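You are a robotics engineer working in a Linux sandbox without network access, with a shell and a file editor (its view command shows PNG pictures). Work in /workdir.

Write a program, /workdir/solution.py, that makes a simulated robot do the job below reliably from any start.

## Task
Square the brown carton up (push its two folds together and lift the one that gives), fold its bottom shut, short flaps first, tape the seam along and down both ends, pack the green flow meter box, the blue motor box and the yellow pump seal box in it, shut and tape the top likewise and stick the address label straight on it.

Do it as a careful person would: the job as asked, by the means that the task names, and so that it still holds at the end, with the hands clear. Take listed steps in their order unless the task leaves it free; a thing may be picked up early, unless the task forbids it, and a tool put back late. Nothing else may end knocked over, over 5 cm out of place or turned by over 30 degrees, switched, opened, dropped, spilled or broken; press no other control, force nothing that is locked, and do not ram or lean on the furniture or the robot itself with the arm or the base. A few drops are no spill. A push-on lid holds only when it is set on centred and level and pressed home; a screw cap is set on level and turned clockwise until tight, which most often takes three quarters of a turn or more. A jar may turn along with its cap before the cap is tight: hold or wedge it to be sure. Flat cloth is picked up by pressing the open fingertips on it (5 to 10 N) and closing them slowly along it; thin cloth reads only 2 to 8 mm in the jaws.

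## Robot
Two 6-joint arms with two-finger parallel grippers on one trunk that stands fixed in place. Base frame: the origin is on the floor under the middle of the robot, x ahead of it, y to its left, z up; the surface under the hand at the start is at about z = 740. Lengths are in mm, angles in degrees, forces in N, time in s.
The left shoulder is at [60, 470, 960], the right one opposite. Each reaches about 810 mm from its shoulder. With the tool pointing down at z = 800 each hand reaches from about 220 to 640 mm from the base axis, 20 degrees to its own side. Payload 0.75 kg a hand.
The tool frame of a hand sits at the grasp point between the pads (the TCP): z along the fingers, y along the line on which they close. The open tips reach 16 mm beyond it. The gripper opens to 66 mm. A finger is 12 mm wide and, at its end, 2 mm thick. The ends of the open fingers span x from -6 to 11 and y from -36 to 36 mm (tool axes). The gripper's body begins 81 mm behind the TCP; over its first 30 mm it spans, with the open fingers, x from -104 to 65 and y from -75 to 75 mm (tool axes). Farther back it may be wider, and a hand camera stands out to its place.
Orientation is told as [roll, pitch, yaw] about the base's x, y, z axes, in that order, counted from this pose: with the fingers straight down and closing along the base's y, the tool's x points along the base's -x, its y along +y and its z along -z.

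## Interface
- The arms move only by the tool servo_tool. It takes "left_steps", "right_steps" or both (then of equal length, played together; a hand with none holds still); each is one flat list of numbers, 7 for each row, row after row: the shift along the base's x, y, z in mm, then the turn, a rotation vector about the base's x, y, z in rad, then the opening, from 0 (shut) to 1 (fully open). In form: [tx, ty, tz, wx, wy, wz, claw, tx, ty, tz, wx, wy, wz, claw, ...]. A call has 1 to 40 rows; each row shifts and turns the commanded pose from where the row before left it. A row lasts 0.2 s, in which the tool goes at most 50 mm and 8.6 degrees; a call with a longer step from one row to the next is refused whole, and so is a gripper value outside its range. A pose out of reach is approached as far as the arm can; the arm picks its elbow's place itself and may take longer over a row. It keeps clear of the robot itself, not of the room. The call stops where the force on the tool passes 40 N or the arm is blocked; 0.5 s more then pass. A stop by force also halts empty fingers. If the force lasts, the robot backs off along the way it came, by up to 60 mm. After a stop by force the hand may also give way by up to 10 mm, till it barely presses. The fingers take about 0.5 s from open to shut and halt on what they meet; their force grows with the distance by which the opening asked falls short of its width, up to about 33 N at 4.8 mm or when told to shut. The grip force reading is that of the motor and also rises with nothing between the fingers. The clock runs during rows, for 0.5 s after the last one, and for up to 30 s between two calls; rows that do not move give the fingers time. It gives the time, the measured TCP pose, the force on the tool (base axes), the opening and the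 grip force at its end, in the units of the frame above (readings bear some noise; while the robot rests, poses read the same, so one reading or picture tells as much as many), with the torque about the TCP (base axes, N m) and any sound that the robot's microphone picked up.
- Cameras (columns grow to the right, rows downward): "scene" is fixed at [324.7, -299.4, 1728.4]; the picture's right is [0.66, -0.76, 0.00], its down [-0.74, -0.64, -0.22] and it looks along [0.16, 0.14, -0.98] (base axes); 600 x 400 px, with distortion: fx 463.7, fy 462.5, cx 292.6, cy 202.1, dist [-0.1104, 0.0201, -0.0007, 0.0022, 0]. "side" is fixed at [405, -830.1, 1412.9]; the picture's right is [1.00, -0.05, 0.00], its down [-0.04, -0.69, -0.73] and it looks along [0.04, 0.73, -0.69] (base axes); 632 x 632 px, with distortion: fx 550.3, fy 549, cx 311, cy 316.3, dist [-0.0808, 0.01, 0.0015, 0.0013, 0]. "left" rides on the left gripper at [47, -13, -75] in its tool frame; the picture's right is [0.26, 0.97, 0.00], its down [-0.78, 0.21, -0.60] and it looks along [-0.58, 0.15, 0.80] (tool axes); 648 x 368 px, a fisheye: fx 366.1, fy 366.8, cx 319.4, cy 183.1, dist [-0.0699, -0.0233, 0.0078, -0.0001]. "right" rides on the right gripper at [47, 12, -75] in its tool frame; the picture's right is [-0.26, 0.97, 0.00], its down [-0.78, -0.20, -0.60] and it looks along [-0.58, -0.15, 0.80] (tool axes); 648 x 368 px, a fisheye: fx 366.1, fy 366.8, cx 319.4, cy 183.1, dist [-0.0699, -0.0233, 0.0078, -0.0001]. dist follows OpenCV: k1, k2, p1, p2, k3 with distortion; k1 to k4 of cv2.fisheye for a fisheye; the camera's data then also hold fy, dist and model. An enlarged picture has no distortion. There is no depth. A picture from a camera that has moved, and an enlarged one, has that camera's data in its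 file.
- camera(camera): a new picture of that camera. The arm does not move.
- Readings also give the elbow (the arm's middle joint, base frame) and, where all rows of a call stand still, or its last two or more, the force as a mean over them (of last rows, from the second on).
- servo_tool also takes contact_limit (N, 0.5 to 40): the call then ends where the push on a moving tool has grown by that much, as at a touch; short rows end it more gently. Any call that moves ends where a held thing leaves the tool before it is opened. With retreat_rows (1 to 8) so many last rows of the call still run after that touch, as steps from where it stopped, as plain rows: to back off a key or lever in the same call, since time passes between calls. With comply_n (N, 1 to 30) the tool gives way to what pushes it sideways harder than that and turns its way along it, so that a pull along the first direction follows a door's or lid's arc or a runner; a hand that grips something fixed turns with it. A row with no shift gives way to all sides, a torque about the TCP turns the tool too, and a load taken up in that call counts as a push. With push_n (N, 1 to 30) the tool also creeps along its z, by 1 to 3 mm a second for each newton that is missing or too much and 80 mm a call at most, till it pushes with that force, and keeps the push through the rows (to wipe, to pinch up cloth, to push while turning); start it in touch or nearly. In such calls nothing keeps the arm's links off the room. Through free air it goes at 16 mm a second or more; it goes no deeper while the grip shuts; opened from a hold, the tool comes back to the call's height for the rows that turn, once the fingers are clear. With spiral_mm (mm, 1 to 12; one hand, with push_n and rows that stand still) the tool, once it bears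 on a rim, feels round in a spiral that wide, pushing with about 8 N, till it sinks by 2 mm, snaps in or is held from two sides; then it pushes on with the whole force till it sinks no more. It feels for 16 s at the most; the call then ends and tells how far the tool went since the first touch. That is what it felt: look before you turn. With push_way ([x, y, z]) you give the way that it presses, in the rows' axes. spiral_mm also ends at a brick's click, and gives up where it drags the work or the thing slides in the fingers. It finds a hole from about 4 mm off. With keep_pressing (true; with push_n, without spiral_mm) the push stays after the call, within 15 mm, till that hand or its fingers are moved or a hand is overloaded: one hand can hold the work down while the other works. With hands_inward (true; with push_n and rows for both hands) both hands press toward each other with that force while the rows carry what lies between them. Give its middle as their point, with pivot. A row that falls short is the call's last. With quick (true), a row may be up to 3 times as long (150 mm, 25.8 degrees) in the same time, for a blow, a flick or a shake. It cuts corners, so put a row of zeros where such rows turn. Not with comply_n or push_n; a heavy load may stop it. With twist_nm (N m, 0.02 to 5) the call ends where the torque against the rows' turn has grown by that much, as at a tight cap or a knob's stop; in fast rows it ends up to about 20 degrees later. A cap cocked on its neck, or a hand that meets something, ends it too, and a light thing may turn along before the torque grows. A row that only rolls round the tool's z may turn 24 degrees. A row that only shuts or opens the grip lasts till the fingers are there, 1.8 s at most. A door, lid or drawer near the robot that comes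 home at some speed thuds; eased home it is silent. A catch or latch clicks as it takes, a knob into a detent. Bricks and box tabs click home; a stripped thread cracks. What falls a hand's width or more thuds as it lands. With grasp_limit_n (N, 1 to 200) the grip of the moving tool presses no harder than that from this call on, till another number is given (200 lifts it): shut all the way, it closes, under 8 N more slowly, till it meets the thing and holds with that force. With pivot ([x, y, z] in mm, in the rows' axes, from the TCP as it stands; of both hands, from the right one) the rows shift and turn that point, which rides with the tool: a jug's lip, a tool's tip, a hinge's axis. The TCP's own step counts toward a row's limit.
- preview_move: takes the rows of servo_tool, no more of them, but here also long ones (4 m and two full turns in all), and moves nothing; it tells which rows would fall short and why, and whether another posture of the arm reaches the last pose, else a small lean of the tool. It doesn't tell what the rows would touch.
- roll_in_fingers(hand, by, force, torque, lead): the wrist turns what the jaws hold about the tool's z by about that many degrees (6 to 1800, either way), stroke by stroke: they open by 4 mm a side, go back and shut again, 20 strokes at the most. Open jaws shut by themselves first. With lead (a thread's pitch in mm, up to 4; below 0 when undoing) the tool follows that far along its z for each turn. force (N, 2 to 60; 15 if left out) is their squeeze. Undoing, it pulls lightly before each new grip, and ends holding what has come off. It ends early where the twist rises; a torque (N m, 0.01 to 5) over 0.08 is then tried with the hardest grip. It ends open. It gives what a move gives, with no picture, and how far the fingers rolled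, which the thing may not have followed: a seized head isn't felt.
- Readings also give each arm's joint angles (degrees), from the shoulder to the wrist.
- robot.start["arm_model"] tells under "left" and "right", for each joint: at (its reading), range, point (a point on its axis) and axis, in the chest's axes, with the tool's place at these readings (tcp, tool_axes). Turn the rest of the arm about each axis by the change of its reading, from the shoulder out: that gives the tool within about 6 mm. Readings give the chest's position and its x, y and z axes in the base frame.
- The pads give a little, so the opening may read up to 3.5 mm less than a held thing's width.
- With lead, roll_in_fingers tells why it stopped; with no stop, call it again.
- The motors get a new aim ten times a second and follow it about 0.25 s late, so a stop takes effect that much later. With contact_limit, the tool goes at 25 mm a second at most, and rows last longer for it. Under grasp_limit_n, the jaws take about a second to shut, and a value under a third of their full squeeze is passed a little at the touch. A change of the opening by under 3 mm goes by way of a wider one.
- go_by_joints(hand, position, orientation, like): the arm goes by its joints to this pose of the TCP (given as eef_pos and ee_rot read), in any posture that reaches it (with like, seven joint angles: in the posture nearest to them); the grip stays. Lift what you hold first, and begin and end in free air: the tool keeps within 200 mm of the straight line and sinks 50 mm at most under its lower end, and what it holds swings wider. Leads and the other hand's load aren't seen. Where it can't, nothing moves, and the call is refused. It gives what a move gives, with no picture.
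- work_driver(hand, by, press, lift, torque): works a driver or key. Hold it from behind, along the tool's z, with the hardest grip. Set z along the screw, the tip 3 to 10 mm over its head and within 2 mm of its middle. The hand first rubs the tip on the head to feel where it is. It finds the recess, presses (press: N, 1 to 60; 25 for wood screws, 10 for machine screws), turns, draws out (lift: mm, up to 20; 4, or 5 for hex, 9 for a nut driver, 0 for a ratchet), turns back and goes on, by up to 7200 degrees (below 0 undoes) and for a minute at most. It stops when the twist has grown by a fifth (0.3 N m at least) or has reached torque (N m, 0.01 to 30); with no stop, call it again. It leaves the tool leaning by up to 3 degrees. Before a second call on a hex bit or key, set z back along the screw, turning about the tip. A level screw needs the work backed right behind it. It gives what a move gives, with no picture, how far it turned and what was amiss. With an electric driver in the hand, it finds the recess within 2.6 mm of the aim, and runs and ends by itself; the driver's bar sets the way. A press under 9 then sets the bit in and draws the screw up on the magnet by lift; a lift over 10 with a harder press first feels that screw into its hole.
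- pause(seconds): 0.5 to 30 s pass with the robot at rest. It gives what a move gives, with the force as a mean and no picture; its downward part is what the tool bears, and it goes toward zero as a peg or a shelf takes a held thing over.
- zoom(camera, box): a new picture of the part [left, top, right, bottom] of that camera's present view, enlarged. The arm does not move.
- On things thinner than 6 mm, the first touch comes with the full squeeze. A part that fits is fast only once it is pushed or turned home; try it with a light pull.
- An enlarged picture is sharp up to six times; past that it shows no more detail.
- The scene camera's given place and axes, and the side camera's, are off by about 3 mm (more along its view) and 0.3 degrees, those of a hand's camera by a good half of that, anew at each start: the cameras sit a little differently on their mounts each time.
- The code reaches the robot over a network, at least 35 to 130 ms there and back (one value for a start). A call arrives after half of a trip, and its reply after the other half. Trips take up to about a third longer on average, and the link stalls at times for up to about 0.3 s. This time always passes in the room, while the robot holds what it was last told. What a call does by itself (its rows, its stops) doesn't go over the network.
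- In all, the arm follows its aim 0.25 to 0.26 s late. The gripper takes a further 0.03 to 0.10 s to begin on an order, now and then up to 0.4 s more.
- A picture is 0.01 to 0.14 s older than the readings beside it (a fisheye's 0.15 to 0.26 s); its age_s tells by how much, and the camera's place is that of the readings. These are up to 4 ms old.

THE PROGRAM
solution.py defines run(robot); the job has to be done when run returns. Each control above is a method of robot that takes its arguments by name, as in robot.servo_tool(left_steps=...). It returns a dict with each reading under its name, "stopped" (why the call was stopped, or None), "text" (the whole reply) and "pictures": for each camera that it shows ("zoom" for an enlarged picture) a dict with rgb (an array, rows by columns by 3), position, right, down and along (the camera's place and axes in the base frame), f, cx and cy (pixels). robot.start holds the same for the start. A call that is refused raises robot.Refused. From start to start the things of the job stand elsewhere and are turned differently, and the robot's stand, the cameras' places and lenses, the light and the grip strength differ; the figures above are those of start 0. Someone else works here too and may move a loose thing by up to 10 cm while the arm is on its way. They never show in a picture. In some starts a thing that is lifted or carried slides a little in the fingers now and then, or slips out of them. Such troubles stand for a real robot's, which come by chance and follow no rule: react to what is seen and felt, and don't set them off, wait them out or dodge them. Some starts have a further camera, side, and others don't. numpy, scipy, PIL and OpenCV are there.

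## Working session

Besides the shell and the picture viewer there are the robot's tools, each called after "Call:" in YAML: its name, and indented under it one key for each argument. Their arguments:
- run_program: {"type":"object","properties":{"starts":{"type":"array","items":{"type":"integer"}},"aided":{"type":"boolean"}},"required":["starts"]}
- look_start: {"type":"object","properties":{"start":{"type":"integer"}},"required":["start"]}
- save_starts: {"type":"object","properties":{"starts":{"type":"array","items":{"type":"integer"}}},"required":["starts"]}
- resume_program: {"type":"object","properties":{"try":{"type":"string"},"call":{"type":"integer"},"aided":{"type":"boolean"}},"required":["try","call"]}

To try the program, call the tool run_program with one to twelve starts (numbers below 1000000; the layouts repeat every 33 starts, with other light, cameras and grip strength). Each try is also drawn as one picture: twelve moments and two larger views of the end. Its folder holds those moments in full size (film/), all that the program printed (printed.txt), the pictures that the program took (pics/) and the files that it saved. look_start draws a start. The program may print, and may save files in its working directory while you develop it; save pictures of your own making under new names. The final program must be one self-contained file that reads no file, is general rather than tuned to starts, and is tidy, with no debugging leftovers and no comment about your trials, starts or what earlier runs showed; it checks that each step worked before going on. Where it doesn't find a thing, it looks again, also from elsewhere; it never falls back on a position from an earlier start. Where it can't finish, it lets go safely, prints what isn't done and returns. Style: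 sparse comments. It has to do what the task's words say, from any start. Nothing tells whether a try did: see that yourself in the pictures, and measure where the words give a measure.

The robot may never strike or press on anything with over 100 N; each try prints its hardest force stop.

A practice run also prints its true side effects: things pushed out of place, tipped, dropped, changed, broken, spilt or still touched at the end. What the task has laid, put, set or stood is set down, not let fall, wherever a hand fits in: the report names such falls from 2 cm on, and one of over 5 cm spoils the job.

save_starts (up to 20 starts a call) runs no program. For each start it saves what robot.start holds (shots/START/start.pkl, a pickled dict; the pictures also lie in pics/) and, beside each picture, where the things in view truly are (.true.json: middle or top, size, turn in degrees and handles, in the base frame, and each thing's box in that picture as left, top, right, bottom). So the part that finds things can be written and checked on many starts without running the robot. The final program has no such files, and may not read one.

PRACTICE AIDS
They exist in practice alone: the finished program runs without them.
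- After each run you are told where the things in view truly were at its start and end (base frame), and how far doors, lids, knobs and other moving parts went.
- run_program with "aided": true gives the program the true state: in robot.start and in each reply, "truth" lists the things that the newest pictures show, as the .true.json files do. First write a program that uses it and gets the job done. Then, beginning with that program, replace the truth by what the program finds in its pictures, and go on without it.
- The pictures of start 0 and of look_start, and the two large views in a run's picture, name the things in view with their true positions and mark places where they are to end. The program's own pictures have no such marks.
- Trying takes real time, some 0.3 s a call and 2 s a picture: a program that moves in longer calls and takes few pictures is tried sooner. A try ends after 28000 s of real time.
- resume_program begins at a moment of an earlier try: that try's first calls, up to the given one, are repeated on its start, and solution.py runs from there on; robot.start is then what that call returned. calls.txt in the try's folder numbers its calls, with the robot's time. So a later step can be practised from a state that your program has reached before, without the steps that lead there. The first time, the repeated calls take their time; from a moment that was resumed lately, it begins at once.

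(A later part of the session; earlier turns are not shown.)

```bash
cd /workdir; cat src/g_flat.py
```

```text
# ---------------------------------------------------------------- squaring the carton up

MIDDLE = Pose((SHORT, 0, 0))     # of the flat carton, from the middle of the wall that it lies on
NEARER = -25                     # where along the folds the fingers touch
SEAM = -30                       # the seam's heading while the carton is worked on


def lying_block(base, angle=0, margin=0, height=None):
    run, rise = 2 * SHORT * cos(angle), 2 * SHORT * sin(angle) + 2 * CARD
    return Block(base @ Pose((run / 2, 0, rise / 2)),
                 (2 * (LONG + CARD + margin) + abs(run), 2 * (LONG_HINGE + FLAP + margin), height or rise))


def left_fold(base, gap=0, up=0, force=NONE):
    """The edge of the shut fingertips against the lower layer."""
    return tips(base(-LONG - 1.5 - gap, NEARER, 1.3 + up), down(base.yaw, 40, 90), 0, force)


def right_fold(base, angle, gap=0, up=0, force=NONE):
    """The corner of the shut fingertips between the layers."""
    point = base(LONG + 2 * SHORT * cos(angle) + 5.4 + gap, NEARER, 2 * SHORT * sin(angle) + 0.9 + up)
    return tips(point, down(base.yaw + 180, 26), 0, force)


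def cradle(base, angle, gap=0, up=0, push=0, press=0):
    """One open finger lies on the upper wall, the other hooks behind the rising fold."""
    height = 2 * SHORT * sin(angle) - 11
    along = 2 * SHORT * cos(angle) - 4
    if angle > 60:
        along = max(along, ((height - CARD) * cos(angle) + CARD) / sin(angle))
    R = down(base.yaw + 180, 16, -90)
    return tips(base(LONG + along + gap, NEARER, height + up) + R[:, 1] * JAW / 2, R, JAW, -base.u * push - Z * press)


def flap_pinch(pose, angle, out=0, pitch=6):
    """At the bottom flap of the lying carton's upper wall."""
    hinge = pose(SHORT * cos(angle), SHORT * sin(angle) + CARD / 2, LONG_HINGE + 45 + out)
    return Pose(hinge, turn(pose.u, -pitch) @ pose.R @ down(180))


class Opener(Packer):
    def see_lying(self, *angles):
        def finder(views):
            spread = (20, 20, 6, 12 if max(angles) > FLAT else 0.5)
            found = best_fit(views, lying_model, [(*self.base.p[:2], self.base.yaw, a) for a in angles], spread)
            if found.share < 0.6 and max(angles) > FLAT:
                guesses = [(x - SHORT * cos(a) * cos(yaw), y - SHORT * cos(a) * sin(yaw), yaw, a) for a in angles
                           for x, y, yaw in brown_places(views, TABLE + SHORT * sin(a), self.base.yaw) if yaw < -40]
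                found = best_fit(views, lying_model, guesses + [found.x], spread, spans=(50, 40, 30, 20, 12, 7, 4))
            if found.share > 0.6 and found.length > 350:
                return found.x
            return find_flat(views) if min(angles) <= FLAT else None

        x, y, yaw, self.angle = self.search(finder, self.base.p, "the carton")
        self.base = level(x, y, TABLE, yaw)
        self.things["carton"] = lying_block(self.base, self.angle)

    def approach_lying(self, **aims):
        """Takes the hands to the lying carton, and makes sure that it is still there."""
        self.travel(**aims)
        found = fit(self.look(), lying_model, (*self.base.p[:2], self.base.yaw, self.angle), (20, 20, 6, 1))
        if found.length > 200 and (found.share < 0.5 or norm(found.x[:2] - self.base.p[:2]) > 12):
            raise Trouble("the carton has moved")

    def fixtures(self):
        return self.obstacles("carton", *BOXES)

    def flat_room(self, base):
        block = lying_block(base, height=150)
        return min(block.gap(thing.points()) for thing in self.fixtures()[2:])

    def unease(self, base):
        """How badly the flat carton lies for being opened."""
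        blocks = self.fixtures()
        gaps = [self.flat_room(base), self.fits(self.left, left_fold(base, -14).pose, blocks, 0),
                self.fits(self.left, left_fold(base, 14).pose, blocks, 0),
                self.fits(self.right, right_fold(base, FLAT, 12).pose, blocks, 0),
                self.fits(self.right, cradle(base, 16, 25).pose, blocks),
                self.fits(self.right, flap_pinch(lying(base, 90), 90), blocks, 0)]
        away = norm((base.p[:2] - (420, -150)) * (1, 0.5)) + 3 * abs(base.yaw + 90)
        return away + 10 * sum(max(0, 14 - gap) for gap in gaps)

    def work_block(self, work=None):
        return Block((work or self.work) @ Pose((0, 0, 92)), (2 * LONG + 15, 2 * SHORT + 90, 184))

    def work_zone(self, work):
        return Block(work @ Pose((15, 5, 0)), (330, 260, 300))

    def crowding(self, work):
        """How badly the standing carton would be placed here."""
        blocks, hands = self.fixtures(), squeeze(work + Z * TOP, 184, 2 * PIVOT, gap=25)
        gaps = [self.work_zone(work).gap(block.points()) + 14 for block in blocks[2:]]
        gaps += [self.fits(arm, hands[arm.hand].pose, blocks, hands[arm.hand].width) for arm in self.both]
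        return norm(work.p[:2] - (400, -120)) + 5 * sum(max(0, 14 - gap) for gap in gaps)

    def choose_places(self):
        places = [level(x, y, TABLE, yaw) for x in range(390, 451, 15) for y in range(-210, 11, 15)
                  for yaw in (-100, -90, -80)]
        self.opening_place = min(places, key=self.unease)
        if self.unease(self.base) < self.unease(self.opening_place) + 35:
            self.opening_place = self.base
        self.work = min((level(x, y, TABLE, SEAM) for x in (385, 400, 415) for y in (-130, -120, -105)),
                        key=self.crowding)

    def drag_path(self):
        """Poses of the flat carton on its way to where it is opened: shifted, turned, shifted."""
        start, end = self.base @ MIDDLE, self.opening_place @ MIDDLE
        need = min(10, self.flat_room(self.base) - 1, self.flat_room(self.opening_place) - 1)
        paths = [[start, end]] + [[start, level(x, y, TABLE, start.yaw), level(x, y, TABLE, end.yaw), end]
                                  for x in range(340, 461, 30) for y in range(-300, -89, 30)]

        def steps(path):
            poses = path[:1]
            for a, b in zip(path, path[1:]):
                n = int(max(norm(b.p - a.p) / 25, abs(wrap(b.yaw - a.yaw)) / 8)) + 1
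                poses += [a.toward(b, t) for t in np.arange(1, n + 1) / n]
            return [pose @ MIDDLE.inverse() for pose in poses]

        def cost(path):
            length = sum(norm(b.p - a.p) for a, b in zip(path, path[1:]))
            return length + 20 * max(0, need - min(map(self.flat_room, steps(path))))

        return steps(min(paths, key=cost))

    def zones(self):
        place = self.opening_place
        return [lying_block(base, 0, 18, 300) for base in self.drag_path()] + [
            Block(place @ Pose((-LONG - 80, NEARER, 0)), (160, 100, 300)), self.work_zone(self.work),
            Block(place, (300, 310, 300))]

    def drag(self):
        """Two hands turn and shift the flat carton. Where the left does not reach it, the right shifts it alone."""
        def on(arm, spot, width):
            return self.pressing(arm, [base(*spot, 10) for base in path], width, "carton")

        was, path = self.base, self.drag_path()
        ways = dict(left=max((on(self.left, (-75, v), 0) for v in (0, 50, -50, 100, -100)), key=len),
                    right=on(self.right, (205, 0), 0))
        if min(map(len, ways.values())) < min(3, len(path)):
            shift = (self.opening_place @ MIDDLE).p - (was @ MIDDLE).p
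            path = [was + shift * t for t in np.linspace(0, 1, 9)]
            path = list(itertools.takewhile(lambda base: self.flat_room(base) > min(5, self.flat_room(was) - 6), path))
            ways = dict(right=on(self.right, (SHORT, 0), JAW))
        count = min(map(len, ways.values()))
        if count < 2:
            raise Trouble("no hand can shift the flat carton")
        self.approach_lying(**{hand: Aim(way[0].pose + Z * 40, way[0].width) for hand, way in ways.items()})
        self.slide({hand: way[:count] for hand, way in ways.items()}, 7)
        self.base = path[count - 1]

    def line_up(self):
        for _ in range(6):
            self.choose_places()
            self.clear_space(self.zones())
            if self.opening_place is self.base:
                return
            self.drag()
            self.things["carton"] = lying_block(self.base, FLAT)
            self.rest()
            self.see_lying(FLAT)
        if self.unease(self.base) > 250:
            raise Trouble("the flat carton does not come to where it can be opened")

    def pop(self, rise, force):
        """Pushes the two folds together and lifts the right one. False if the carton does not open."""
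        base, (left, right) = self.base, self.both
        self.approach_lying(left=left_fold(base, 12, 35), right=right_fold(base, FLAT, 10, 30))
        self.glide(left_fold(base, 9, 12), right_fold(base, FLAT, 7, 5), within=2.5)
        self.move(left_fold(base, 9, 0, -Z * 4), right_fold(base, 0, 7, 1.7, -Z * 4), speed=40)
        rise += right.pose.p[2] - right.goal.p[2]
        aim = right_fold(base, FLAT, 6, rise)
        for _ in range(5):
            self.fly(right, aim, speed=40)
            if abs(right.pose.p[2] - aim.pose.p[2]) < 1:
                break
        self.go(left, left_fold(base, 9, 0, -Z))
        base = base + base.u * (6 + (right.pose.p - aim.pose.p) @ base.u)

        def both(angle, push):
            line = unit(right_fold(base, angle).pose.p - left_fold(base).pose.p)
            return dict(left=left_fold(base, 0, 0, line * push - Z * 5), right=right_fold(base, angle, 0, rise, -line * push))

        self.go(left, [left_fold(base, 0, 0, base.u * 3 - Z), both(FLAT, 5)["left"]], speed=30)
        self.move(**series([both(FLAT, 6), both(FLAT + 1, 10), both(FLAT + 2, force)]), speed=30)
        span = norm(right.tip - left.tip)
        self.move(**series([both(angle, force) for angle in (7, 12, 20, 30)]), speed=50)
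        gives = norm(right.tip - left.tip) < span - 6
        self.move(**series([both(*step) for step in ((42, 10), (55, 8), (42, 5), (30, 3)) * gives + ((20, 2),)]), speed=80)
        self.move(left_fold(base, 0, 0, -Z * 4), [right_fold(base, 12, 8), right_fold(base, 12, 22, 8)], speed=80)
        self.fly(right, right_fold(base, 14, 22, 75))
        self.base = base
        self.see_lying(FLAT, 18)
        return self.angle > 9

    def overbend(self):
        """Leans the walls over as far as they go and holds them there, so that they spring back to square."""
        base, angle = self.base, self.angle
        steps = [a for a in (40, 60, 75, 88) if a > angle + 8]
        if angle < 70 and norm(self.left.tip - left_fold(base).pose(0, 0, TIP)) > 20:
            self.send(self.left, left_fold(base, 12, 35))
            self.fly(self.left, left_fold(base, 6, 8), within=3)
        self.approach_lying(right=cradle(base, angle, 14, 50))
        if angle < 70:
            self.go(self.left, left_fold(base, 0, 0, base.u * 2 - Z * 5))
        self.fly(self.right, cradle(base, angle, 14, 8), within=3)
        self.go(self.right, [cradle(base, angle, 10), cradle(base, angle, 0, 0, 2, 2)], speed=50)
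        for a in steps:
            self.go(self.right, cradle(base, a, 0, 0, 3, np.interp(a, (40, 88), (2, 9))), speed=60)
        if angle < 70:
            away = left_fold(base, 40, 60)
            self.fly(self.left, [away, Aim(away.pose - base.u * 80 + Z * 100)])
        for a in (100, 115, 128, 136):
            self.go(self.right, cradle(base, a, 0, 0, 4, 12), speed=50)
        self.wait(12)
        self.go(self.right, [cradle(base, a, 0, 0, 0, f) for a, f in ((120, 8), (105, 6), (92, 3))], speed=70)
        self.fly(self.right, [cradle(base, 84, 4), cradle(base, 84, 10, 60)], speed=70)
        self.angle = 86
        self.things["carton"] = lying_block(base, self.angle)
        self.rest()
        self.see_lying(86, 60, 20)

    def square_up(self):
        self.see_lying(FLAT, 18, 60, 86)
        for rise, force in ((0, 15), (-1.5, 19), (1.5, 19), (0, 21)) if self.angle < 9 else ():
            self.see_lying(FLAT)
            self.line_up()
            if self.pop(rise, force):
                break
            self.glide(left_fold(self.base, 20, 60))
            self.rest()
        for _ in range(3):
            if 9 < self.angle < 83:
                self.overbend()
        if self.angle < 78:
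            raise Trouble("the carton does not open and stay square")

    def lift_by_flap(self):
        """Takes the lying carton by a bottom flap and stands it on its open top flaps."""
        arm, start = self.right, lying(self.base, self.angle)
        pinch = flap_pinch(start, self.angle)
        self.approach_lying(right=Aim(flap_pinch(start, self.angle, 62, 18) + Z * 6, 40))
        self.fly(arm, Aim(flap_pinch(start, self.angle, 58, 16)), within=3)
        self.go(arm, Aim(pinch), speed=80)
        if not 0.5 < self.grip(arm, 0) < 7:
            self.grip(arm, 40)
            raise Trouble("the right hand missed the carton's flap")
        self.held[arm] = "carton", None
        self.stand(self.work + Z * (LONG_HINGE + FLAP), (0, 0, 0, 0))
        grasp = start.inverse() @ flap_pinch(start, self.angle, 0, 0)
        end = self.work @ level(0, 0, LONG_HINGE + FLAP, 180)
        corners, swing = carton().reshape(-1, 3), wrap(end.yaw - start.yaw + 90) - 90
        aims = []
        for pitch, share in ((0, 0), (15, 0.02), (30, 0.06), (50, 0.14), (70, 0.24), (90, 0.4), (90, 0.7), (90, 1)):
            R = turn(Z, swing * share) @ self.base.R @ turn(X, 90 - pitch)
            x, y, _ = start.p + (end.p - start.p) * min(1, share * 1.5)
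            aims.append(Aim(Pose((x, y, TABLE + 28 - (corners @ R[2]).min()), R) @ grasp))
        self.fly(arm, aims, speed=110)
        self.go(arm, Aim(end @ grasp, None, -Z * 2), speed=50)
        self.release(arm, 30)
        self.fly(arm, [Aim(end @ grasp + Z * 5), Aim(end @ grasp + Z * 85)], speed=100)
```

```bash
cd /workdir; ls runs | tail -15; ls runs/083_start127; cat runs/083_start127/log.txt | cut -c1-220 | head -120
```

```text
082_start31
082_start32
082_start7
083_start102
083_start104
083_start109
083_start110
083_start113
083_start117
083_start118
083_start120
083_start123
083_start127
083_start129
083_start130
calls.txt
film
film.png
log.txt
pics
printed.txt
solution.py
views
#1 4s survey:2117 L 318 590 1044 e 1 0 -2 r0 w66 f9 | R 318 -590 1044 e -1 3 -2 r0 w66 f10 | c 430 -333 746 y-86 t0 
#6 9s survey:2124 L 341 82 1014 e -0 -0 2 r1 w66 f8 | R 273 -379 998 e -1 -2 2 r0 w66 f3 | c 430 -333 746 y-86 t0 lw=2 
#10 13s survey:2124 L 425 80 1015 e 0 3 1 r1 w66 f12 | R 358 -285 985 e 1 -3 -2 r1 w66 f8 | c 430 -333 746 y-86 t0 lw=2 
#14 16s survey:2124 L 510 81 1018 e -2 -3 -1 r0 w66 f16 | R 508 -376 990 e -1 1 2 r1 w66 f13 | c 430 -333 746 y-86 t0 lw=2 
#18 20s survey:2124 L 428 -22 1088 e -2 -7 -1 r1 w66 f14 | R 507 -286 1073 e 1 1 4 r1 w66 f9 | c 430 -333 746 y-86 t0 lw=2 
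#22 28s survey:2124 L 517 80 1016 e 2 6 -1 r1 w66 f12 | R 431 -296 980 e 1 -1 -2 r1 w66 f14 | c 430 -333 746 y-86 t0 lw=2 
#26 34s survey:2124 L 257 85 1017 e -3 0 3 r1 w66 f9 | R 271 -296 1080 e 1 -3 -3 r0 w66 f9 | c 430 -333 746 y-86 t0 lw=2 
#30 42s survey:2124 L 268 88 1019 e 1 -2 -2 r1 w66 f4 | R 282 -290 996 e -2 1 3 r0 w66 f6 | c 430 -333 746 y-86 t0 lw=2 
#34 50s survey:2127 L 318 590 1044 e -2 2 1 r1 w66 f5 | R 318 -590 1044 e 0 2 -3 r1 w66 f9 | c 430 -333 746 y-86 t0 
  lying 435 -250 -86 2 | c 430 -333 746 y-86 t0
MARK survey 47 t 60
  lying 435 -250 -86 2 | c 430 -333 746 y-86 t0
  lying 435 -250 -86 2 | c 430 -333 746 y-86 t0
#54 68s pick:1096 L 415 38 832 e -0 0 2 r1 w66 f14 | c 430 -333 746 y-86 t0 lw=2 
#58 70s pick:1105 L 391 -19 797 e -1 2 -1 r0 w66 f6 | c 430 -333 746 y-86 t0 lw=2 
#59 72s pick:1106 L 391 -19 767 e 0 -1 0 r0 w66 f13 | c 430 -333 746 y-86 t0 lw=2 
#60 73s pick:1107 L 391 -19 767 e 1 -2 -2 r0 w0 f4 | c 430 -333 746 y-86 t0 lw=2 
#61 74s pick:1108 L 391 -19 767 e -0 -1 -2 r0 w66 f7 | c 430 -333 746 y-86 t0 lw=2 
#62 76s pick:1109 L 391 -19 827 e 2 -2 -2 r0 w66 f6 | c 430 -333 746 y-86 t0 lw=2 
#63 81s carry:1150 L 318 590 1044 e 0 1 3 r1 w66 f8 | c 430 -333 746 y-86 t0 
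#66 88s pick:1096 R 455 -145 827 e -2 -1 3 r1 w66 f11 | c 430 -333 746 y-86 t0 lw=2 
#70 90s pick:1105 R 481 -45 792 e 1 1 1 r1 w66 f9 | c 430 -333 746 y-86 t0 lw=2 
#71 92s pick:1106 R 481 -45 762 e -1 1 -2 r0 w66 f13 | c 430 -333 746 y-86 t0 lw=2 
#72 93s pick:1107 R 481 -45 762 e 1 0 -2 r0 w50 f10 | c 430 -333 746 y-86 t0 lw=2 
#73 94s pick:1114 R 481 -45 797 e -1 -1 -3 r0 w50 f15 | c 430 -333 746 y-86 t0 lw=2 
#74 97s put:1120 R 463 114 797 e -1 2 2 r0 w50 f5 | C 424 -253 742 y-86 lw=2 
#75 98s put:1121 R 463 114 797 e -0 -0 -0 r0 w50 f3 | C 424 -253 742 y-86 lw=2 
#76 100s put:1122 R 463 114 762 e 0 -4 -1 r1 w50 f12 F 0 0 -2 | C 424 -253 742 y-86 lw=2 
#77 101s release:1128 R 463 114 762 e 1 -2 0 r0 w66 f10 F 0 0 -2 | C 424 -253 742 y-86 lw=2 
#78 102s put:1125 R 463 114 822 e 0 -3 -1 r0 w66 f22 | C 424 -253 742 y-86 lw=2 
#79 108s carry:1150 R 318 -590 1044 e -0 -0 6 r1 w66 f9 | c 430 -333 746 y-86 t0 
#82 112s approach_lying:1273 R 439 -331 806 e 1 2 -2 r1 w66 f4 | c 430 -333 746 y-86 t0 lw=2 
#85 114s slide:996 R 439 -331 781 e 1 -0 -0 r0 w66 f4 | c 430 -333 746 y-86 t0 lw=2 
#86 115s slide:997 R 439 -331 766 e 1 -0 3 r0 w66 f17 F 0 0 -7 | c 430 -333 746 y-86 t0 lw=2 
#87 119s slide:1000 R 418 -231 766 e 1 -4 3 r0 w66 f15 F -1 3 -7 | c 409 -236 746 y-73 t0 lw=2 
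#88 120s slide:1001 R 418 -231 766 e 1 -3 3 r0 w66 f4 F 0 0 -6 | c 410 -236 746 y-73 t0 lw=2 
#89 121s slide:1002 R 418 -231 816 e 0 -3 1 r0 w66 f5 | c 409 -236 746 y-73 t0 lw=2 
#90 125s line_up:1372 R 318 -590 1044 e -2 5 4 r1 w66 f8 | c 409 -236 746 y-73 t0 
  lying 395 -157 -72 2 | c 409 -236 746 y-73 t0
#95 134s approach_lying:1273 L 369 -80 805 e -2 -4 2 r1 w0 f17 | R 455 -353 806 e -2 -2 -9 r1 w0 f3 | c 409 -236 746 y-73 t0 lw=2 
#98 135s slide:996 L 369 -80 780 e 5 6 -1 r1 w0 f4 | R 455 -353 781 e 2 1 4 r1 w0 f4 | c 409 -236 746 y-73 t0 lw=2 
#99 136s slide:996 L 369 -80 780 e -4 -3 1 r0 w0 f15 | R 455 -353 781 e 1 1 1 r1 w0 f4 | c 409 -236 746 y-73 t0 lw=2 
#100 137s slide:996 L 369 -80 780 e 1 1 -2 r0 w0 f15 | c 409 -236 746 y-73 t0 lw=2 
#101 138s slide:997 L 369 -80 765 e 0 3 1 r1 w0 f9 F 0 0 -7 | R 455 -353 766 e -1 -1 1 r0 w0 f13 F 0 0 -7 | c 409 -236 747 y-73 t1 lw=2 
#102 140s slide:1000 L 416 -70 765 e 6 7 -3 r1 w0 f14 F 3 0 -7 | R 418 -356 766 e -3 0 3 r1 w0 f12 F -3 0 -7 | c 410 -234 746 y-91 t0 lw=2 
#103 141s slide:1001 L 416 -70 765 e 0 5 -2 r1 w0 f10 F 0 0 -6 | R 418 -356 766 e -2 -3 4 r1 w0 f5 F 0 0 -6 | c 410 -235 746 y-90 t0 lw=2 
#104 143s slide:1002 L 416 -70 815 e -0 -1 -2 r0 w0 f10 | R 418 -356 816 e 0 -4 2 r1 w0 f7 | c 410 -236 746 y-90 t0 lw=2 
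#105 148s line_up:1372 L 318 590 1044 e -1 0 1 r1 w0 f7 | R 318 -590 1044 e -2 1 2 r1 w0 f6 | c 410 -236 746 y-90 t0 
  lying 420 -153 -90 2 | c 410 -236 746 y-90 t0
#110 156s approach_lying:1273 L 394 -24 789 e -2 -2 2 r1 w0 f10 | R 397 -440 792 e 1 3 -4 r1 w0 f6 | c 410 -236 746 y-90 t0 lw=2 
#113 157s pop:1381 L 394 -27 766 e 2 0 1 r0 w0 f11 | R 397 -437 767 e -0 0 -0 r0 w0 f5 | c 410 -236 746 y-90 t0 lw=2 
#114 158s pop:1382 L 394 -27 754 e -2 6 -4 r1 w0 f9 F 0 0 -4 | R 397 -437 757 e -1 -1 1 r0 w0 f17 F 0 0 -4 | c 410 -236 746 y-90 t0 lw=2 
#115 159s pop:1386 R 397 -436 763 e -0 -1 0 r0 w0 f7 | c 410 -236 746 y-90 t0 lw=2 
#116 160s pop:1389 L 394 -27 754 e 2 2 0 r1 w0 f4 F 0 0 -1 | c 410 -236 746 y-90 t0 lw=2 
#117 161s pop:1396 L 394 -43 754 e -8 -0 -4 r1 w0 f8 F 0 -5 -5 | c 410 -244 746 y-89 t0 lw=2 
#118 163s pop:1397 L 394 -43 754 e -33 -24 3 r3 w0 f7 F 0 -15 -4 | R 397 -437 769 e -6 34 6 r4 w0 f10 F -0 15 -1 | c 406 -262 746 y-83 t0 lw=2 
#119 166s pop:1399 L 394 -43 754 e -30 -29 9 r3 w0 f5 F 0 -15 -2 | R 396 -416 837 e -8 34 5 r4 w0 f7 F -0 15 -3 | c 406 -262 746 y-83 t0 lw=2 
#120 169s pop:1401 L 394 -43 754 e -10 -4 -4 r1 w0 f8 F 0 -2 -5 | R 397 -428 811 e -1 5 -0 r0 w0 f4 F -0 2 -0 | c 406 -262 746 y-83 t0 lw=2 
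#121 170s pop:1402 L 394 -43 754 e -10 -4 -4 r1 w0 f8 F 0 0 -4 | R 397 -456 797 e 2 0 4 r1 w0 f7 | c 406 -262 746 y-83 t0 lw=2 
#122 172s pop:1403 R 397 -455 869 e -0 0 2 r1 w0 f7 | c 406 -262 746 y-83 t0 lw=2 
  lying 406 -179 -82 3 | c 406 -262 746 y-83 t0 lw=2
#125 174s square_up:1442 L 362 -47 814 e 0 4 -4 r1 w0 f13 | c 406 -262 746 y-83 t0 lw=2 
#126 179s square_up:1443 L 318 590 1044 e -0 0 1 r1 w0 f7 | R 318 -590 1044 e 1 1 -0 r0 w0 f6 | c 406 -262 746 y-83 t0 
  lying 406 -179 -82 2 | c 406 -262 746 y-83 t0
#131 188s approach_lying:1273 L 392 -99 805 e 1 -5 5 r1 w0 f20 | R 431 -383 806 e -1 -2 -1 r1 w0 f4 | c 406 -262 746 y-83 t0 lw=2 
#134 189s slide:996 L 392 -99 780 e -1 1 -2 r1 w0 f4 | R 431 -383 781 e 0 -0 -1 r0 w0 f4 | c 406 -262 746 y-83 t0 lw=2 
#135 190s slide:997 L 392 -99 765 e -2 2 -3 r1 w0 f8 F 0 0 -7 | R 431 -383 766 e 0 1 4 r0 w0 f17 F 0 0 -7 | c 406 -261 746 y-83 t0 lw=2 
#136 192s slide:1000 L 416 -70 765 e 4 8 -3 r1 w0 f17 F 2 2 -7 | R 418 -356 766 e -1 3 4 r1 w0 f9 F -1 3 -7 | c 411 -233 746 y-91 t0 lw=2 
#137 193s slide:1001 L 416 -70 765 e 2 7 -2 r1 w0 f8 F 0 0 -6 | R 418 -356 766 e 0 3 4 r1 w0 f2 F 0 0 -6 | c 411 -233 746 y-91 t0 lw=2 
#138 194s slide:1002 L 416 -70 815 e 3 1 -1 r1 w0 f18 | R 418 -356 816 e 0 0 2 r0 w0 f7 | c 410 -235 746 y-91 t0 lw=2 
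#139 200s line_up:1372 L 318 590 1044 e -2 2 0 r1 w0 f4 | R 318 -590 1044 e -1 -0 2 r1 w0 f5 | c 410 -235 746 y-91 t0 
  lying 421 -152 -90 3 | c 410 -235 746 y-91 t0
#144 207s approach_lying:1273 L 396 -23 789 e -5 2 1 r1 w0 f12 | R 395 -439 792 e 1 1 -2 r0 w0 f4 | c 410 -235 746 y-91 t0 lw=2 
#147 208s pop:1381 L 396 -26 766 e 1 -0 -1 r1 w0 f11 | R 395 -436 767 e -2 1 1 r0 w0 f4 | c 410 -235 746 y-91 t0 lw=2 
#148 209s pop:1382 L 396 -26 754 e -1 4 -4 r1 w0 f8 F 0 0 -4 | R 395 -436 757 e -2 -0 2 r0 w0 f18 F 0 0 -4 | c 410 -235 746 y-91 t0 lw=2 
#149 210s pop:1386 R 395 -435 762 e -1 -0 1 r0 w0 f6 | c 410 -235 746 y-91 t0 lw=2 
#150 211s pop:1389 L 396 -26 754 e 1 3 -2 r1 w0 f5 F 0 0 -1 | c 410 -235 746 y-91 t0 lw=2 
#151 212s pop:1396 L 396 -41 754 e -2 -3 3 r0 w0 f12 F -0 -5 -5 | c 410 -240 746 y-90 t0 lw=2 
#152 214s pop:1397 L 396 -41 754 e -38 -40 15 r4 w0 f5 F -0 -19 -4 | R 395 -435 767 e -10 42 4 r5 w0 f10 F 0 19 -1 | c 411 -217 746 y-94 t0 lw=2 
#153 217s pop:1399 L 396 -41 754 e -34 -43 21 r4 w0 f10 F -0 -19 -1 | R 395 -414 835 e -9 40 3 r5 w0 f7 F 0 19 -4 | c 411 -217 746 y-94 t0 lw=2 
#154 220s pop:1401 L 396 -41 754 e -15 -16 4 r2 w0 f13 F -0 -2 -5 | R 395 -426 810 e -1 5 -2 r1 w0 f3 F 0 2 -0 | c 412 -214 746 y-94 t0 lw=2 
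#155 221s pop:1402 L 396 -41 754 e -14 -15 4 r2 w0 f10 F 0 0 -4 | R 395 -454 797 e 1 2 1 r1 w0 f6 | c 413 -212 746 y-94 t0 lw=2 
#156 223s pop:1403 R 395 -453 869 e 1 1 1 r1 w0 f6 | c 413 -211 746 y-94 t0 lw=2 
  lying 428 -129 -94 3 | c 413 -211 746 y-94 t0 lw=2
#159 225s square_up:1442 L 413 9 814 e 8 1 -5 r1 w0 f13 | c 420 -190 746 y-98 t0 lw=2 
#160 229s square_up:1443 L 318 590 1044 e -2 -1 6 r1 w0 f8 | R 318 -590 1044 e -1 0 -2 r0 w0 f5 | c 420 -190 746 y-98 t0 
  lying 441 -108 -98 2 | c 420 -190 746 y-98 t0
#165 238s approach_lying:1273 L 448 -29 805 e -3 -3 -0 r0 w0 f15 | R 410 -312 806 e 0 -3 -4 r1 w0 f4 | c 420 -190 746 y-98 t0 lw=2 
#168 239s slide:996 L 448 -29 780 e 5 4 2 r0 w0 f4 | R 410 -312 781 e -1 1 1 r1 w0 f4 | c 420 -190 746 y-98 t0 lw=2 
#169 240s slide:996 L 448 -29 780 e -1 -1 1 r0 w0 f5 | c 420 -190 746 y-98 t0 lw=2 
#170 241s slide:997 L 448 -29 765 e -2 1 -1 r0 w0 f12 F 0 0 -7 | R 410 -312 766 e -0 -0 2 r1 w0 f17 F 0 0 -7 | c 420 -190 747 y-98 t1 lw=2 
#171 243s slide:1000 L 416 -70 765 e -6 -0 -3 r1 w0 f17 F -2 -2 -7 | R 418 -356 766 e 4 -2 4 r1 w0 f10 F 0 -3 -7 | c 410 -232 746 y-89 t0 lw=2 
#172 244s slide:1001 L 416 -70 765 e -6 0 -3 r1 w0 f15 F 0 0 -6 | R 418 -356 766 e 3 -2 4 r1 w0 f5 F 0 0 -6 | c 410 -231 746 y-89 t0 lw=2 
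#173 245s slide:1002 L 416 -70 815 e 1 1 -6 r1 w0 f5 | R 418 -356 816 e 1 2 2 r1 w0 f6 | c 410 -231 746 y-90 t0 lw=2 
#174 251s line_up:1372 L 318 590 1044 e -3 -1 2 r1 w0 f8 | R 318 -590 1044 e -3 1 1 r1 w0 f6 | c 410 -231 746 y-90 t0 
  lying 420 -148 -90 3 | c 410 -231 746 y-90 t0
#179 258s approach_lying:1273 L 394 -19 789 e -3 -6 2 r0 w0 f10 | R 397 -435 792 e 3 -1 -3 r1 w0 f5 | c 410 -231 746 y-90 t0 lw=2 
#182 260s pop:1381 L 394 -22 766 e 6 5 1 r0 w0 f11 | R 397 -432 767 e -1 -0 0 r0 w0 f4 | c 410 -231 746 y-90 t0 lw=2 
#183 260s pop:1381 L 394 -22 766 e -1 0 0 r0 w0 f4 | c 410 -231 746 y-90 t0 lw=2 
#184 261s pop:1382 L 394 -22 754 e -4 4 -4 r1 w0 f14 F 0 0 -4 | R 397 -433 757 e -2 0 1 r0 w0 f15 F 0 0 -4 | c 410 -231 746 y-90 t0 lw=2 
#185 262s pop:1386 R 397 -431 764 e -0 1 0 r0 w0 f8 | c 410 -231 746 y-90 t0 lw=2 
#186 263s pop:1389 L 394 -22 754 e 0 -1 1 r1 w0 f6 F 0 0 -1 | c 410 -231 746 y-90 t0 lw=2 
#187 264s pop:1396 L 394 -36 754 e -7 -1 -2 r1 w0 f10 F 0 -5 -5 | c 410 -236 746 y-87 t0 lw=2 
#188 266s pop:1397 L 394 -36 754 e -43 -35 8 r4 w0 f6 F 0 -19 -4 | R 397 -429 770 e -11 44 7 r5 w0 f8 F -0 19 -1 | c 406 -260 746 y-76 t0 lw=2 
#189 269s pop:1399 L 394 -36 754 e -40 -38 15 r4 w0 f8 F 0 -19 -1 | R 397 -408 838 e -11 40 5 r5 w0 f6 F -0 19 -4 | c 406 -260 746 y-76 t0 lw=2 
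#190 272s pop:1401 L 394 -36 754 e -12 -5 -4 r1 w0 f11 F 0 -2 -5 | R 397 -420 813 e -0 3 0 r1 w0 f4 F -0 2 -0 | c 406 -260 746 y-76 t0 lw=2 
#191 274s pop:1402 L 394 -36 754 e -13 -4 -4 r1 w0 f13 F 0 0 -4 | R 397 -448 797 e 1 -0 1 r0 w0 f7 | c 406 -260 746 y-76 t0 lw=2 
#192 275s pop:1403 R 397 -447 869 e 0 0 2 r0 w0 f6 | c 406 -260 746 y-76 t0 lw=2 
  lying 397 -179 -76 3 | c 406 -260 746 y-76 t0 lw=2
#195 277s square_up:1442 L 340 -52 814 e -2 2 -6 r1 w0 f13 | c 406 -260 746 y-76 t0 lw=2 
#196 282s square_up:1443 L 318 590 1044 e -3 -1 3 r1 w0 f7 | R 318 -590 1044 e -0 -3 2 r0 w0 f4 | c 406 -260 746 y-76 t0 
  lying 397 -179 -76 2 | c 406 -260 746 y-76 t0
#201 290s approach_lying:1273 L 376 -100 805 e 2 -0 2 r0 w0 f19 | R 445 -378 806 e -0 4 -4 r1 w0 f4 | c 406 -260 746 y-76 t0 lw=2 
#204 292s slide:996 L 376 -100 780 e 2 2 0 r0 w0 f3 | R 445 -378 781 e 1 -0 2 r1 w0 f5 | c 406 -260 746 y-76 t0 lw=2 
#205 293s slide:997 L 376 -100 765 e 1 2 1 r0 w0 f16 F 0 0 -7 | R 445 -378 766 e 1 -1 1 r1 w0 f19 F 0 0 -7 | c 406 -260 747 y-76 t1 lw=2 
#206 295s slide:1000 L 416 -70 765 e 8 7 -1 r1 w0 f18 F 2 2 -7 | R 418 -356 766 e 0 -4 3 r2 w0 f12 F -2 2 -7 | c 412 -239 747 y-91 t1 lw=2 
#207 296s slide:1001 L 416 -70 765 e 3 5 -0 r1 w0 f6 F 0 0 -6 | R 418 -356 766 e 2 -4 2 r1 w0 f8 F 0 0 -6 | c 412 -239 747 y-90 t1 lw=2 
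#208 297s slide:1002 L 416 -70 815 e 1 0 -1 r0 w0 f7 | R 418 -356 816 e 2 -3 -2 r1 w0 f8 | c 411 -239 746 y-90 t0 lw=2 
#209 303s line_up:1372 L 318 590 1044 e 2 1 2 r0 w0 f8 | R 318 -590 1044 e -5 2 3 r0 w0 f6 | c 411 -239 746 y-90 t0 
  lying 420 -157 -89 3 | c 411 -239 746 y-90 t0
```

```bash
cd /workdir; cat src/b_arms.py
```

```text
# ---------------------------------------------------------------- the arms

UPPER, ELBOW_SET, FORE, HAND, TIP, JAW = 305.9, 11.31, 300.0, 199.7, 16.0, 66.0
REACH = 599.0
LIMITS = vec([-172, -101, 6, -172, -102, -172], [172, 68, 174, 172, 123, 172])
STIFFNESS = vec(70, 250, 180, 28, 45, 6.5) * np.pi / 180     # N m per degree
FRICTION = vec(0.27, 0.66, 0.5, 0.22, 0.15, 0.36)            # degrees by which a joint trails
SAG = vec(0, 3.3, 1.3, 5.3, 3.5, 0)                          # degrees per metre of lever
REST = vec(-25, -18, 112, 0, 80, 0)
BODY = [frustum((-22, 28, -76, 76, -78), (-22, 28, -76, 76, -110), (3, 8, 2)),
        frustum((28, 62, -28, 28, -74), (28, 62, -28, 28, -96), (2, 3, 2)),
        frustum((-107, -54, -27, 27, -93), (-117, -30, -27, 27, -116), (4, 3, 2)),
        frustum((-100, -30, -27, 27, -126), (-80, -30, -27, 27, -136), (3, 3, 2)),
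        frustum((-35, 35, -35, 35, -110), (-35, 35, -35, 35, -225), (3, 3, 5))]

Aim = namedtuple("Aim", "pose width force", defaults=(None, NONE))


def tips(point, R, width=None, force=NONE):
    return Aim(Pose(point - TIP * R[:, 2], R), width, force)


def series(steps):
    return {hand: [step[hand] for step in steps] for hand in steps[0]}


def fingers(width):
    w = width / 2
    one = frustum((-6, 6, w, w + 2, TIP), (-28, 28, w, w + 30, -56), (3, 2, 7))
    return [one, one * (1, -1, 1)]


def reading(reply, hand):
    roll, pitch, yaw = reply[hand + "_ee_rot"]
    return Pose(reply[hand + "_eef_pos"], turn(Z, yaw) @ turn(Y, pitch) @ turn(X, roll) @ down(0))


class Arm:
    """One arm. Its true joint angles differ from the read ones by a bias and a flex, both found from pictures."""

    def __init__(self, hand, reply):
        self.hand, self.side = hand, 1 if hand == "right" else -1
        self.shoulder = vec(*reply["arm_model"][hand]["point"][1]) + reply["chest position"]
        self.error, self.way = np.zeros(10), np.zeros(6)
        self.take_up()
        self.read(reply)
        self.lens = self.told.inverse() @ camera_pose(reply["pictures"][hand])
        self.opening = self.width
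        self.anchor()

    def take_up(self, points=np.zeros((0, 3)), weight=0.0, nose=NONE):
        """Notes what the hand holds: points through it, its weight, and the point with which it presses."""
        self.carried, self.weight, self.nose = points, weight, nose

    def read(self, reply):
        self.told = reading(reply, self.hand)
        self.q = np.delete(vec(*reply[self.hand + "_joint angles"]), 2)
        self.width = reply[self.hand + "_width"]

    def chain(self, q):
        """The tool's pose, and a point and the axis of each joint."""
        waist = turn(Z, self.side * q[0])
        elbow = self.shoulder + waist @ (sin(q[1] + ELBOW_SET), 0, cos(q[1] + ELBOW_SET)) * UPPER
        fore = waist @ turn(Y, q[1] + q[2]) @ turn(Z, self.side * q[3])
        wrist = elbow + fore[:, 2] * FORE
        R = fore @ turn(Y, q[4]) @ turn(Z, self.side * q[5])
        return (Pose(wrist + R[:, 2] * HAND, R), vec(self.shoulder, self.shoulder, elbow, wrist, wrist, wrist),
                vec(Z * self.side, waist[:, 1], waist[:, 1], fore[:, 2] * self.side, fore[:, 1], R[:, 2] * self.side))

    def fk(self, q):
        return self.chain(q)[0]

    def stretch(self, pose):
        return norm(pose(0, 0, -HAND) - self.shoulder)

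    def ik(self, pose, bend=1):
        """Joint angles with the wrist bent the given way, or None."""
        w = pose(0, 0, -HAND) - self.shoulder
        d = norm(w)
        if not 150 < d < REACH + 3:
            return None
        lift = 90 - np.degrees(np.arcsin(w[2] / d))
        upper = lift - np.degrees(np.arccos((UPPER ** 2 + d * d - FORE ** 2) / (2 * UPPER * d))) - ELBOW_SET
        fore = lift + np.degrees(np.arccos((FORE ** 2 + d * d - UPPER ** 2) / (2 * FORE * d)))
        M = (turn(Z, heading(w)) @ turn(Y, fore)).T @ pose.R
        q = vec(self.side * heading(w), upper, fore - upper, self.side * heading(bend * M[:, 2]),
                bend * np.degrees(np.arccos(np.clip(M[2, 2], -1, 1))),
                self.side * heading(bend * M[2] * (-1, 1, 1)))
        return q if self.slack(q) > 0 else None

    def slack(self, q):
        """How far the joints are from their ends and the wrist from straight."""
        read = q - self.error[:6]
        return min((read - LIMITS[0]).min(), (LIMITS[1] - read).min(), read[4] * np.sign(q[4]) - 5)

    def lean(self, pose, limit=REACH - 6):
        """The pose, tilted away from the shoulder as far as the reach needs."""
        axis = np.cross(pose.p - self.shoulder, Z)
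        for angle in range(0, 70, 2):
            leaning = Pose(pose.p, turn(axis, angle) @ pose.R)
            if self.stretch(leaning) < limit:
                break
        return leaning

    def levers(self, q):
        pose, points, axis = self.chain(q)
        elbow, wrist, hand = points[2], points[3], pose(0, 0, 90 - HAND)
        masses = vec(hand, (elbow + wrist + hand) / 3, (wrist + hand) / 2, hand, hand, hand)
        return (np.cross(masses - points, -Z) * axis).sum(1) / 1000

    def bias(self, levers, error=None):
        error = self.error if error is None else error
        return error[:6] + np.r_[0, error[6:10], 0] * (levers - (0, 0.3, 0.2, 0, 0, 0))

    @property
    def actual(self):
        return self.q + self.bias(self.levers(self.q))

    @property
    def pose(self):
        return self.fk(self.actual) @ self.fk(self.q).inverse() @ self.told

    @property
    def tip(self):
        return self.pose(0, 0, TIP)

    def cloud(self, width=None):
        return np.vstack(BODY + fingers(self.opening if width is None else width) + [self.carried])

    def give(self, q, force):
        """How far the joints' commands lie from q while the tool is there and exerts the force, friction aside."""
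        (pose, points, axis), levers = self.chain(q), self.levers(q)
        moment = np.cross(pose(*self.nose) - points, force) + np.cross(pose(*self.nose / 3) - points, Z * self.weight)
        torque = (moment * axis).sum(1) / 1000
        return torque / STIFFNESS - SAG * levers - self.bias(levers)

    def anchor(self):
        """At rest in free air the readings tell where the command stands."""
        self.joints, self.force = self.actual, NONE
        self.drive = self.joints + self.give(self.joints, NONE)
        self.sent = self.fk(self.drive + FRICTION * self.way)

    def command(self, q, force):
        drive = q + self.give(q, force)
        self.way = np.clip(self.way + (drive - self.drive) / 0.08, -1, 1)
        self.joints, self.force, self.drive = q, force, drive
        return self.fk(drive + FRICTION * self.way)

    @property
    def goal(self):
        return self.fk(self.joints)


class Arms:
    def __init__(self, robot):
        self.robot = robot
        self.left, self.right = (Arm(hand, robot.start) for hand in HANDS)
        self.both = (self.left, self.right)
        self.heard = ""

    def take(self, reply):
        for arm in self.both:
            arm.read(reply)
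        self.heard += " ".join(re.findall(r"heard.*", reply["text"]))
        return reply

    def wait(self, seconds):
        self.take(self.robot.pause(seconds=seconds))

    def play(self, tracks, **options):
        """Runs lists of (joints, width, force), an entry to a row. False if the call was stopped."""
        poses = {arm: [arm.sent] + [arm.command(q, force) for q, _, force in track] for arm, track in tracks.items()}
        rows = {arm: [] for arm in tracks}
        for i in range(len(next(iter(tracks.values())))):
            steps = {arm: (P[i + 1].p - P[i].p, between(P[i].R, P[i + 1].R)) for arm, P in poses.items()}
            n = int(max(max(norm(shift) / 49.5, norm(angle) / 8.5) for shift, angle in steps.values())) + 1
            for arm, (shift, angle) in steps.items():
                rows[arm] += [np.r_[shift / n, np.radians(angle) / n, np.clip(tracks[arm][i][1] / JAW, 0, 1)]] * n
        for first in range(0, len(next(iter(rows.values()))), 40):
            steps = {arm.hand + "_steps": np.ravel(r[first:first + 40]).tolist() for arm, r in rows.items()}
            stopped = self.take(self.robot.servo_tool(**steps, **options))["stopped"]
            if stopped:
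                found = re.search(r"row (\d+)", stopped)
                for arm, r in rows.items():
                    self.halted(arm, r[:first + (int(found[1]) if found else 1)], "row's line" in stopped)
                if "left the tool" in stopped:
                    raise Slipped("a thing slipped out of the fingers")
                if "as was asked" not in stopped:
                    raise Trouble("the %s" % stopped.split(";")[0].replace("stopped", "arm stopped", 1))
                return False
        for arm in tracks:
            arm.sent, arm.opening = poses[arm][-1], tracks[arm][-1][1]
        return True

    @staticmethod
    def halted(arm, rows, on_line):
        sent = arm.sent
        for row in rows:
            sent = Pose(sent.p + row[:3], spin(np.degrees(row[3:6])) @ sent.R)
        line = rows[-1][:3]
        arm.anchor()
        arm.opening = rows[-1][6] * JAW
        arm.sent = sent + line * ((arm.told.p - sent.p) @ line) / (line @ line + 1e-9) if on_line else arm.told

    def move(self, left=None, right=None, speed=120, rate=36, **options):
        """Takes each hand along straight lines through its aims. Lists for two hands are played together."""
        ways = {arm: way if isinstance(way, list) else [way] for arm, way in zip(self.both, (left, right)) if way}
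        last = {arm: Aim(arm.goal, arm.opening, arm.force) for arm in ways}
        tracks = {arm: [] for arm in ways}
        for i in range(max(map(len, ways.values()))):
            aims = {arm: way[min(i, len(way) - 1)] for arm, way in ways.items()}
            n = int(max(max(norm(a.pose.p - last[arm].pose.p) / speed, norm(a.force - last[arm].force) / 25,
                            norm(between(last[arm].pose.R, a.pose.R)) / rate) for arm, a in aims.items()) * 5) + 1
            for arm, aim in aims.items():
                was = last[arm]
                last[arm] = aim = aim._replace(width=was.width if aim.width is None else aim.width)
                for t in np.arange(1, n + 1) / n:
                    q = arm.ik(arm.lean(was.pose.toward(aim.pose, t), REACH), np.sign(arm.joints[4]))
                    if q is None or np.abs(q - (tracks[arm][-1][0] if tracks[arm] else arm.joints)).max() > 60:
                        raise Trouble("the %s hand cannot reach %s" % (arm.hand, aim.pose.p.round()))
                    tracks[arm].append((q, aim.width, was.force + (aim.force - was.force) * t))
        return self.play(tracks, **options)

    def go(self, arm, way, **options):
        return self.move(**{arm.hand: way}, **options)

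    def glide(self, left=None, right=None, within=None, **options):
        """A move that ends in free air; with a tolerance, what is left of the error is taken out."""
        ways = {arm: way for arm, way in zip(self.both, (left, right)) if way}
        for _ in range(3):
            self.move(**{arm.hand: way for arm, way in ways.items()}, **options)
            goals = {arm: arm.goal for arm in ways}
            for arm in ways:
                arm.anchor()
            ways = {arm: Aim(g) for arm, g in goals.items() if within and norm(g.p - arm.pose.p) > within}
            if not ways:
                break

    def fly(self, arm, way, **options):
        self.glide(**{arm.hand: way}, **options)

    def sweep(self, routes, speed=210, rate=38):
        """Takes arms through lists of joint angles, in free air."""
        tracks = {arm: [] for arm in routes}
        for arm, route in routes.items():
            for q0, q1 in zip([arm.joints] + route, route):
                P = [arm.fk(q) for q in np.linspace(q0, q1, 6)]
                n = int(25 * max(max(norm(b.p - a.p) / speed, norm(between(a.R, b.R)) / rate)
                                 for a, b in zip(P, P[1:]))) + 1
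                tracks[arm] += [(q, arm.opening, NONE) for q in np.linspace(q0, q1, n + 1)[1:]]
        n = max(map(len, tracks.values())) + 1
        self.play({arm: track + track[-1:] * (n - len(track)) for arm, track in tracks.items()})
        for arm in routes:
            arm.anchor()

    def grip(self, arm, width):
        self.play({arm: [(arm.joints, width, arm.force)] * 2})
        return arm.width
```

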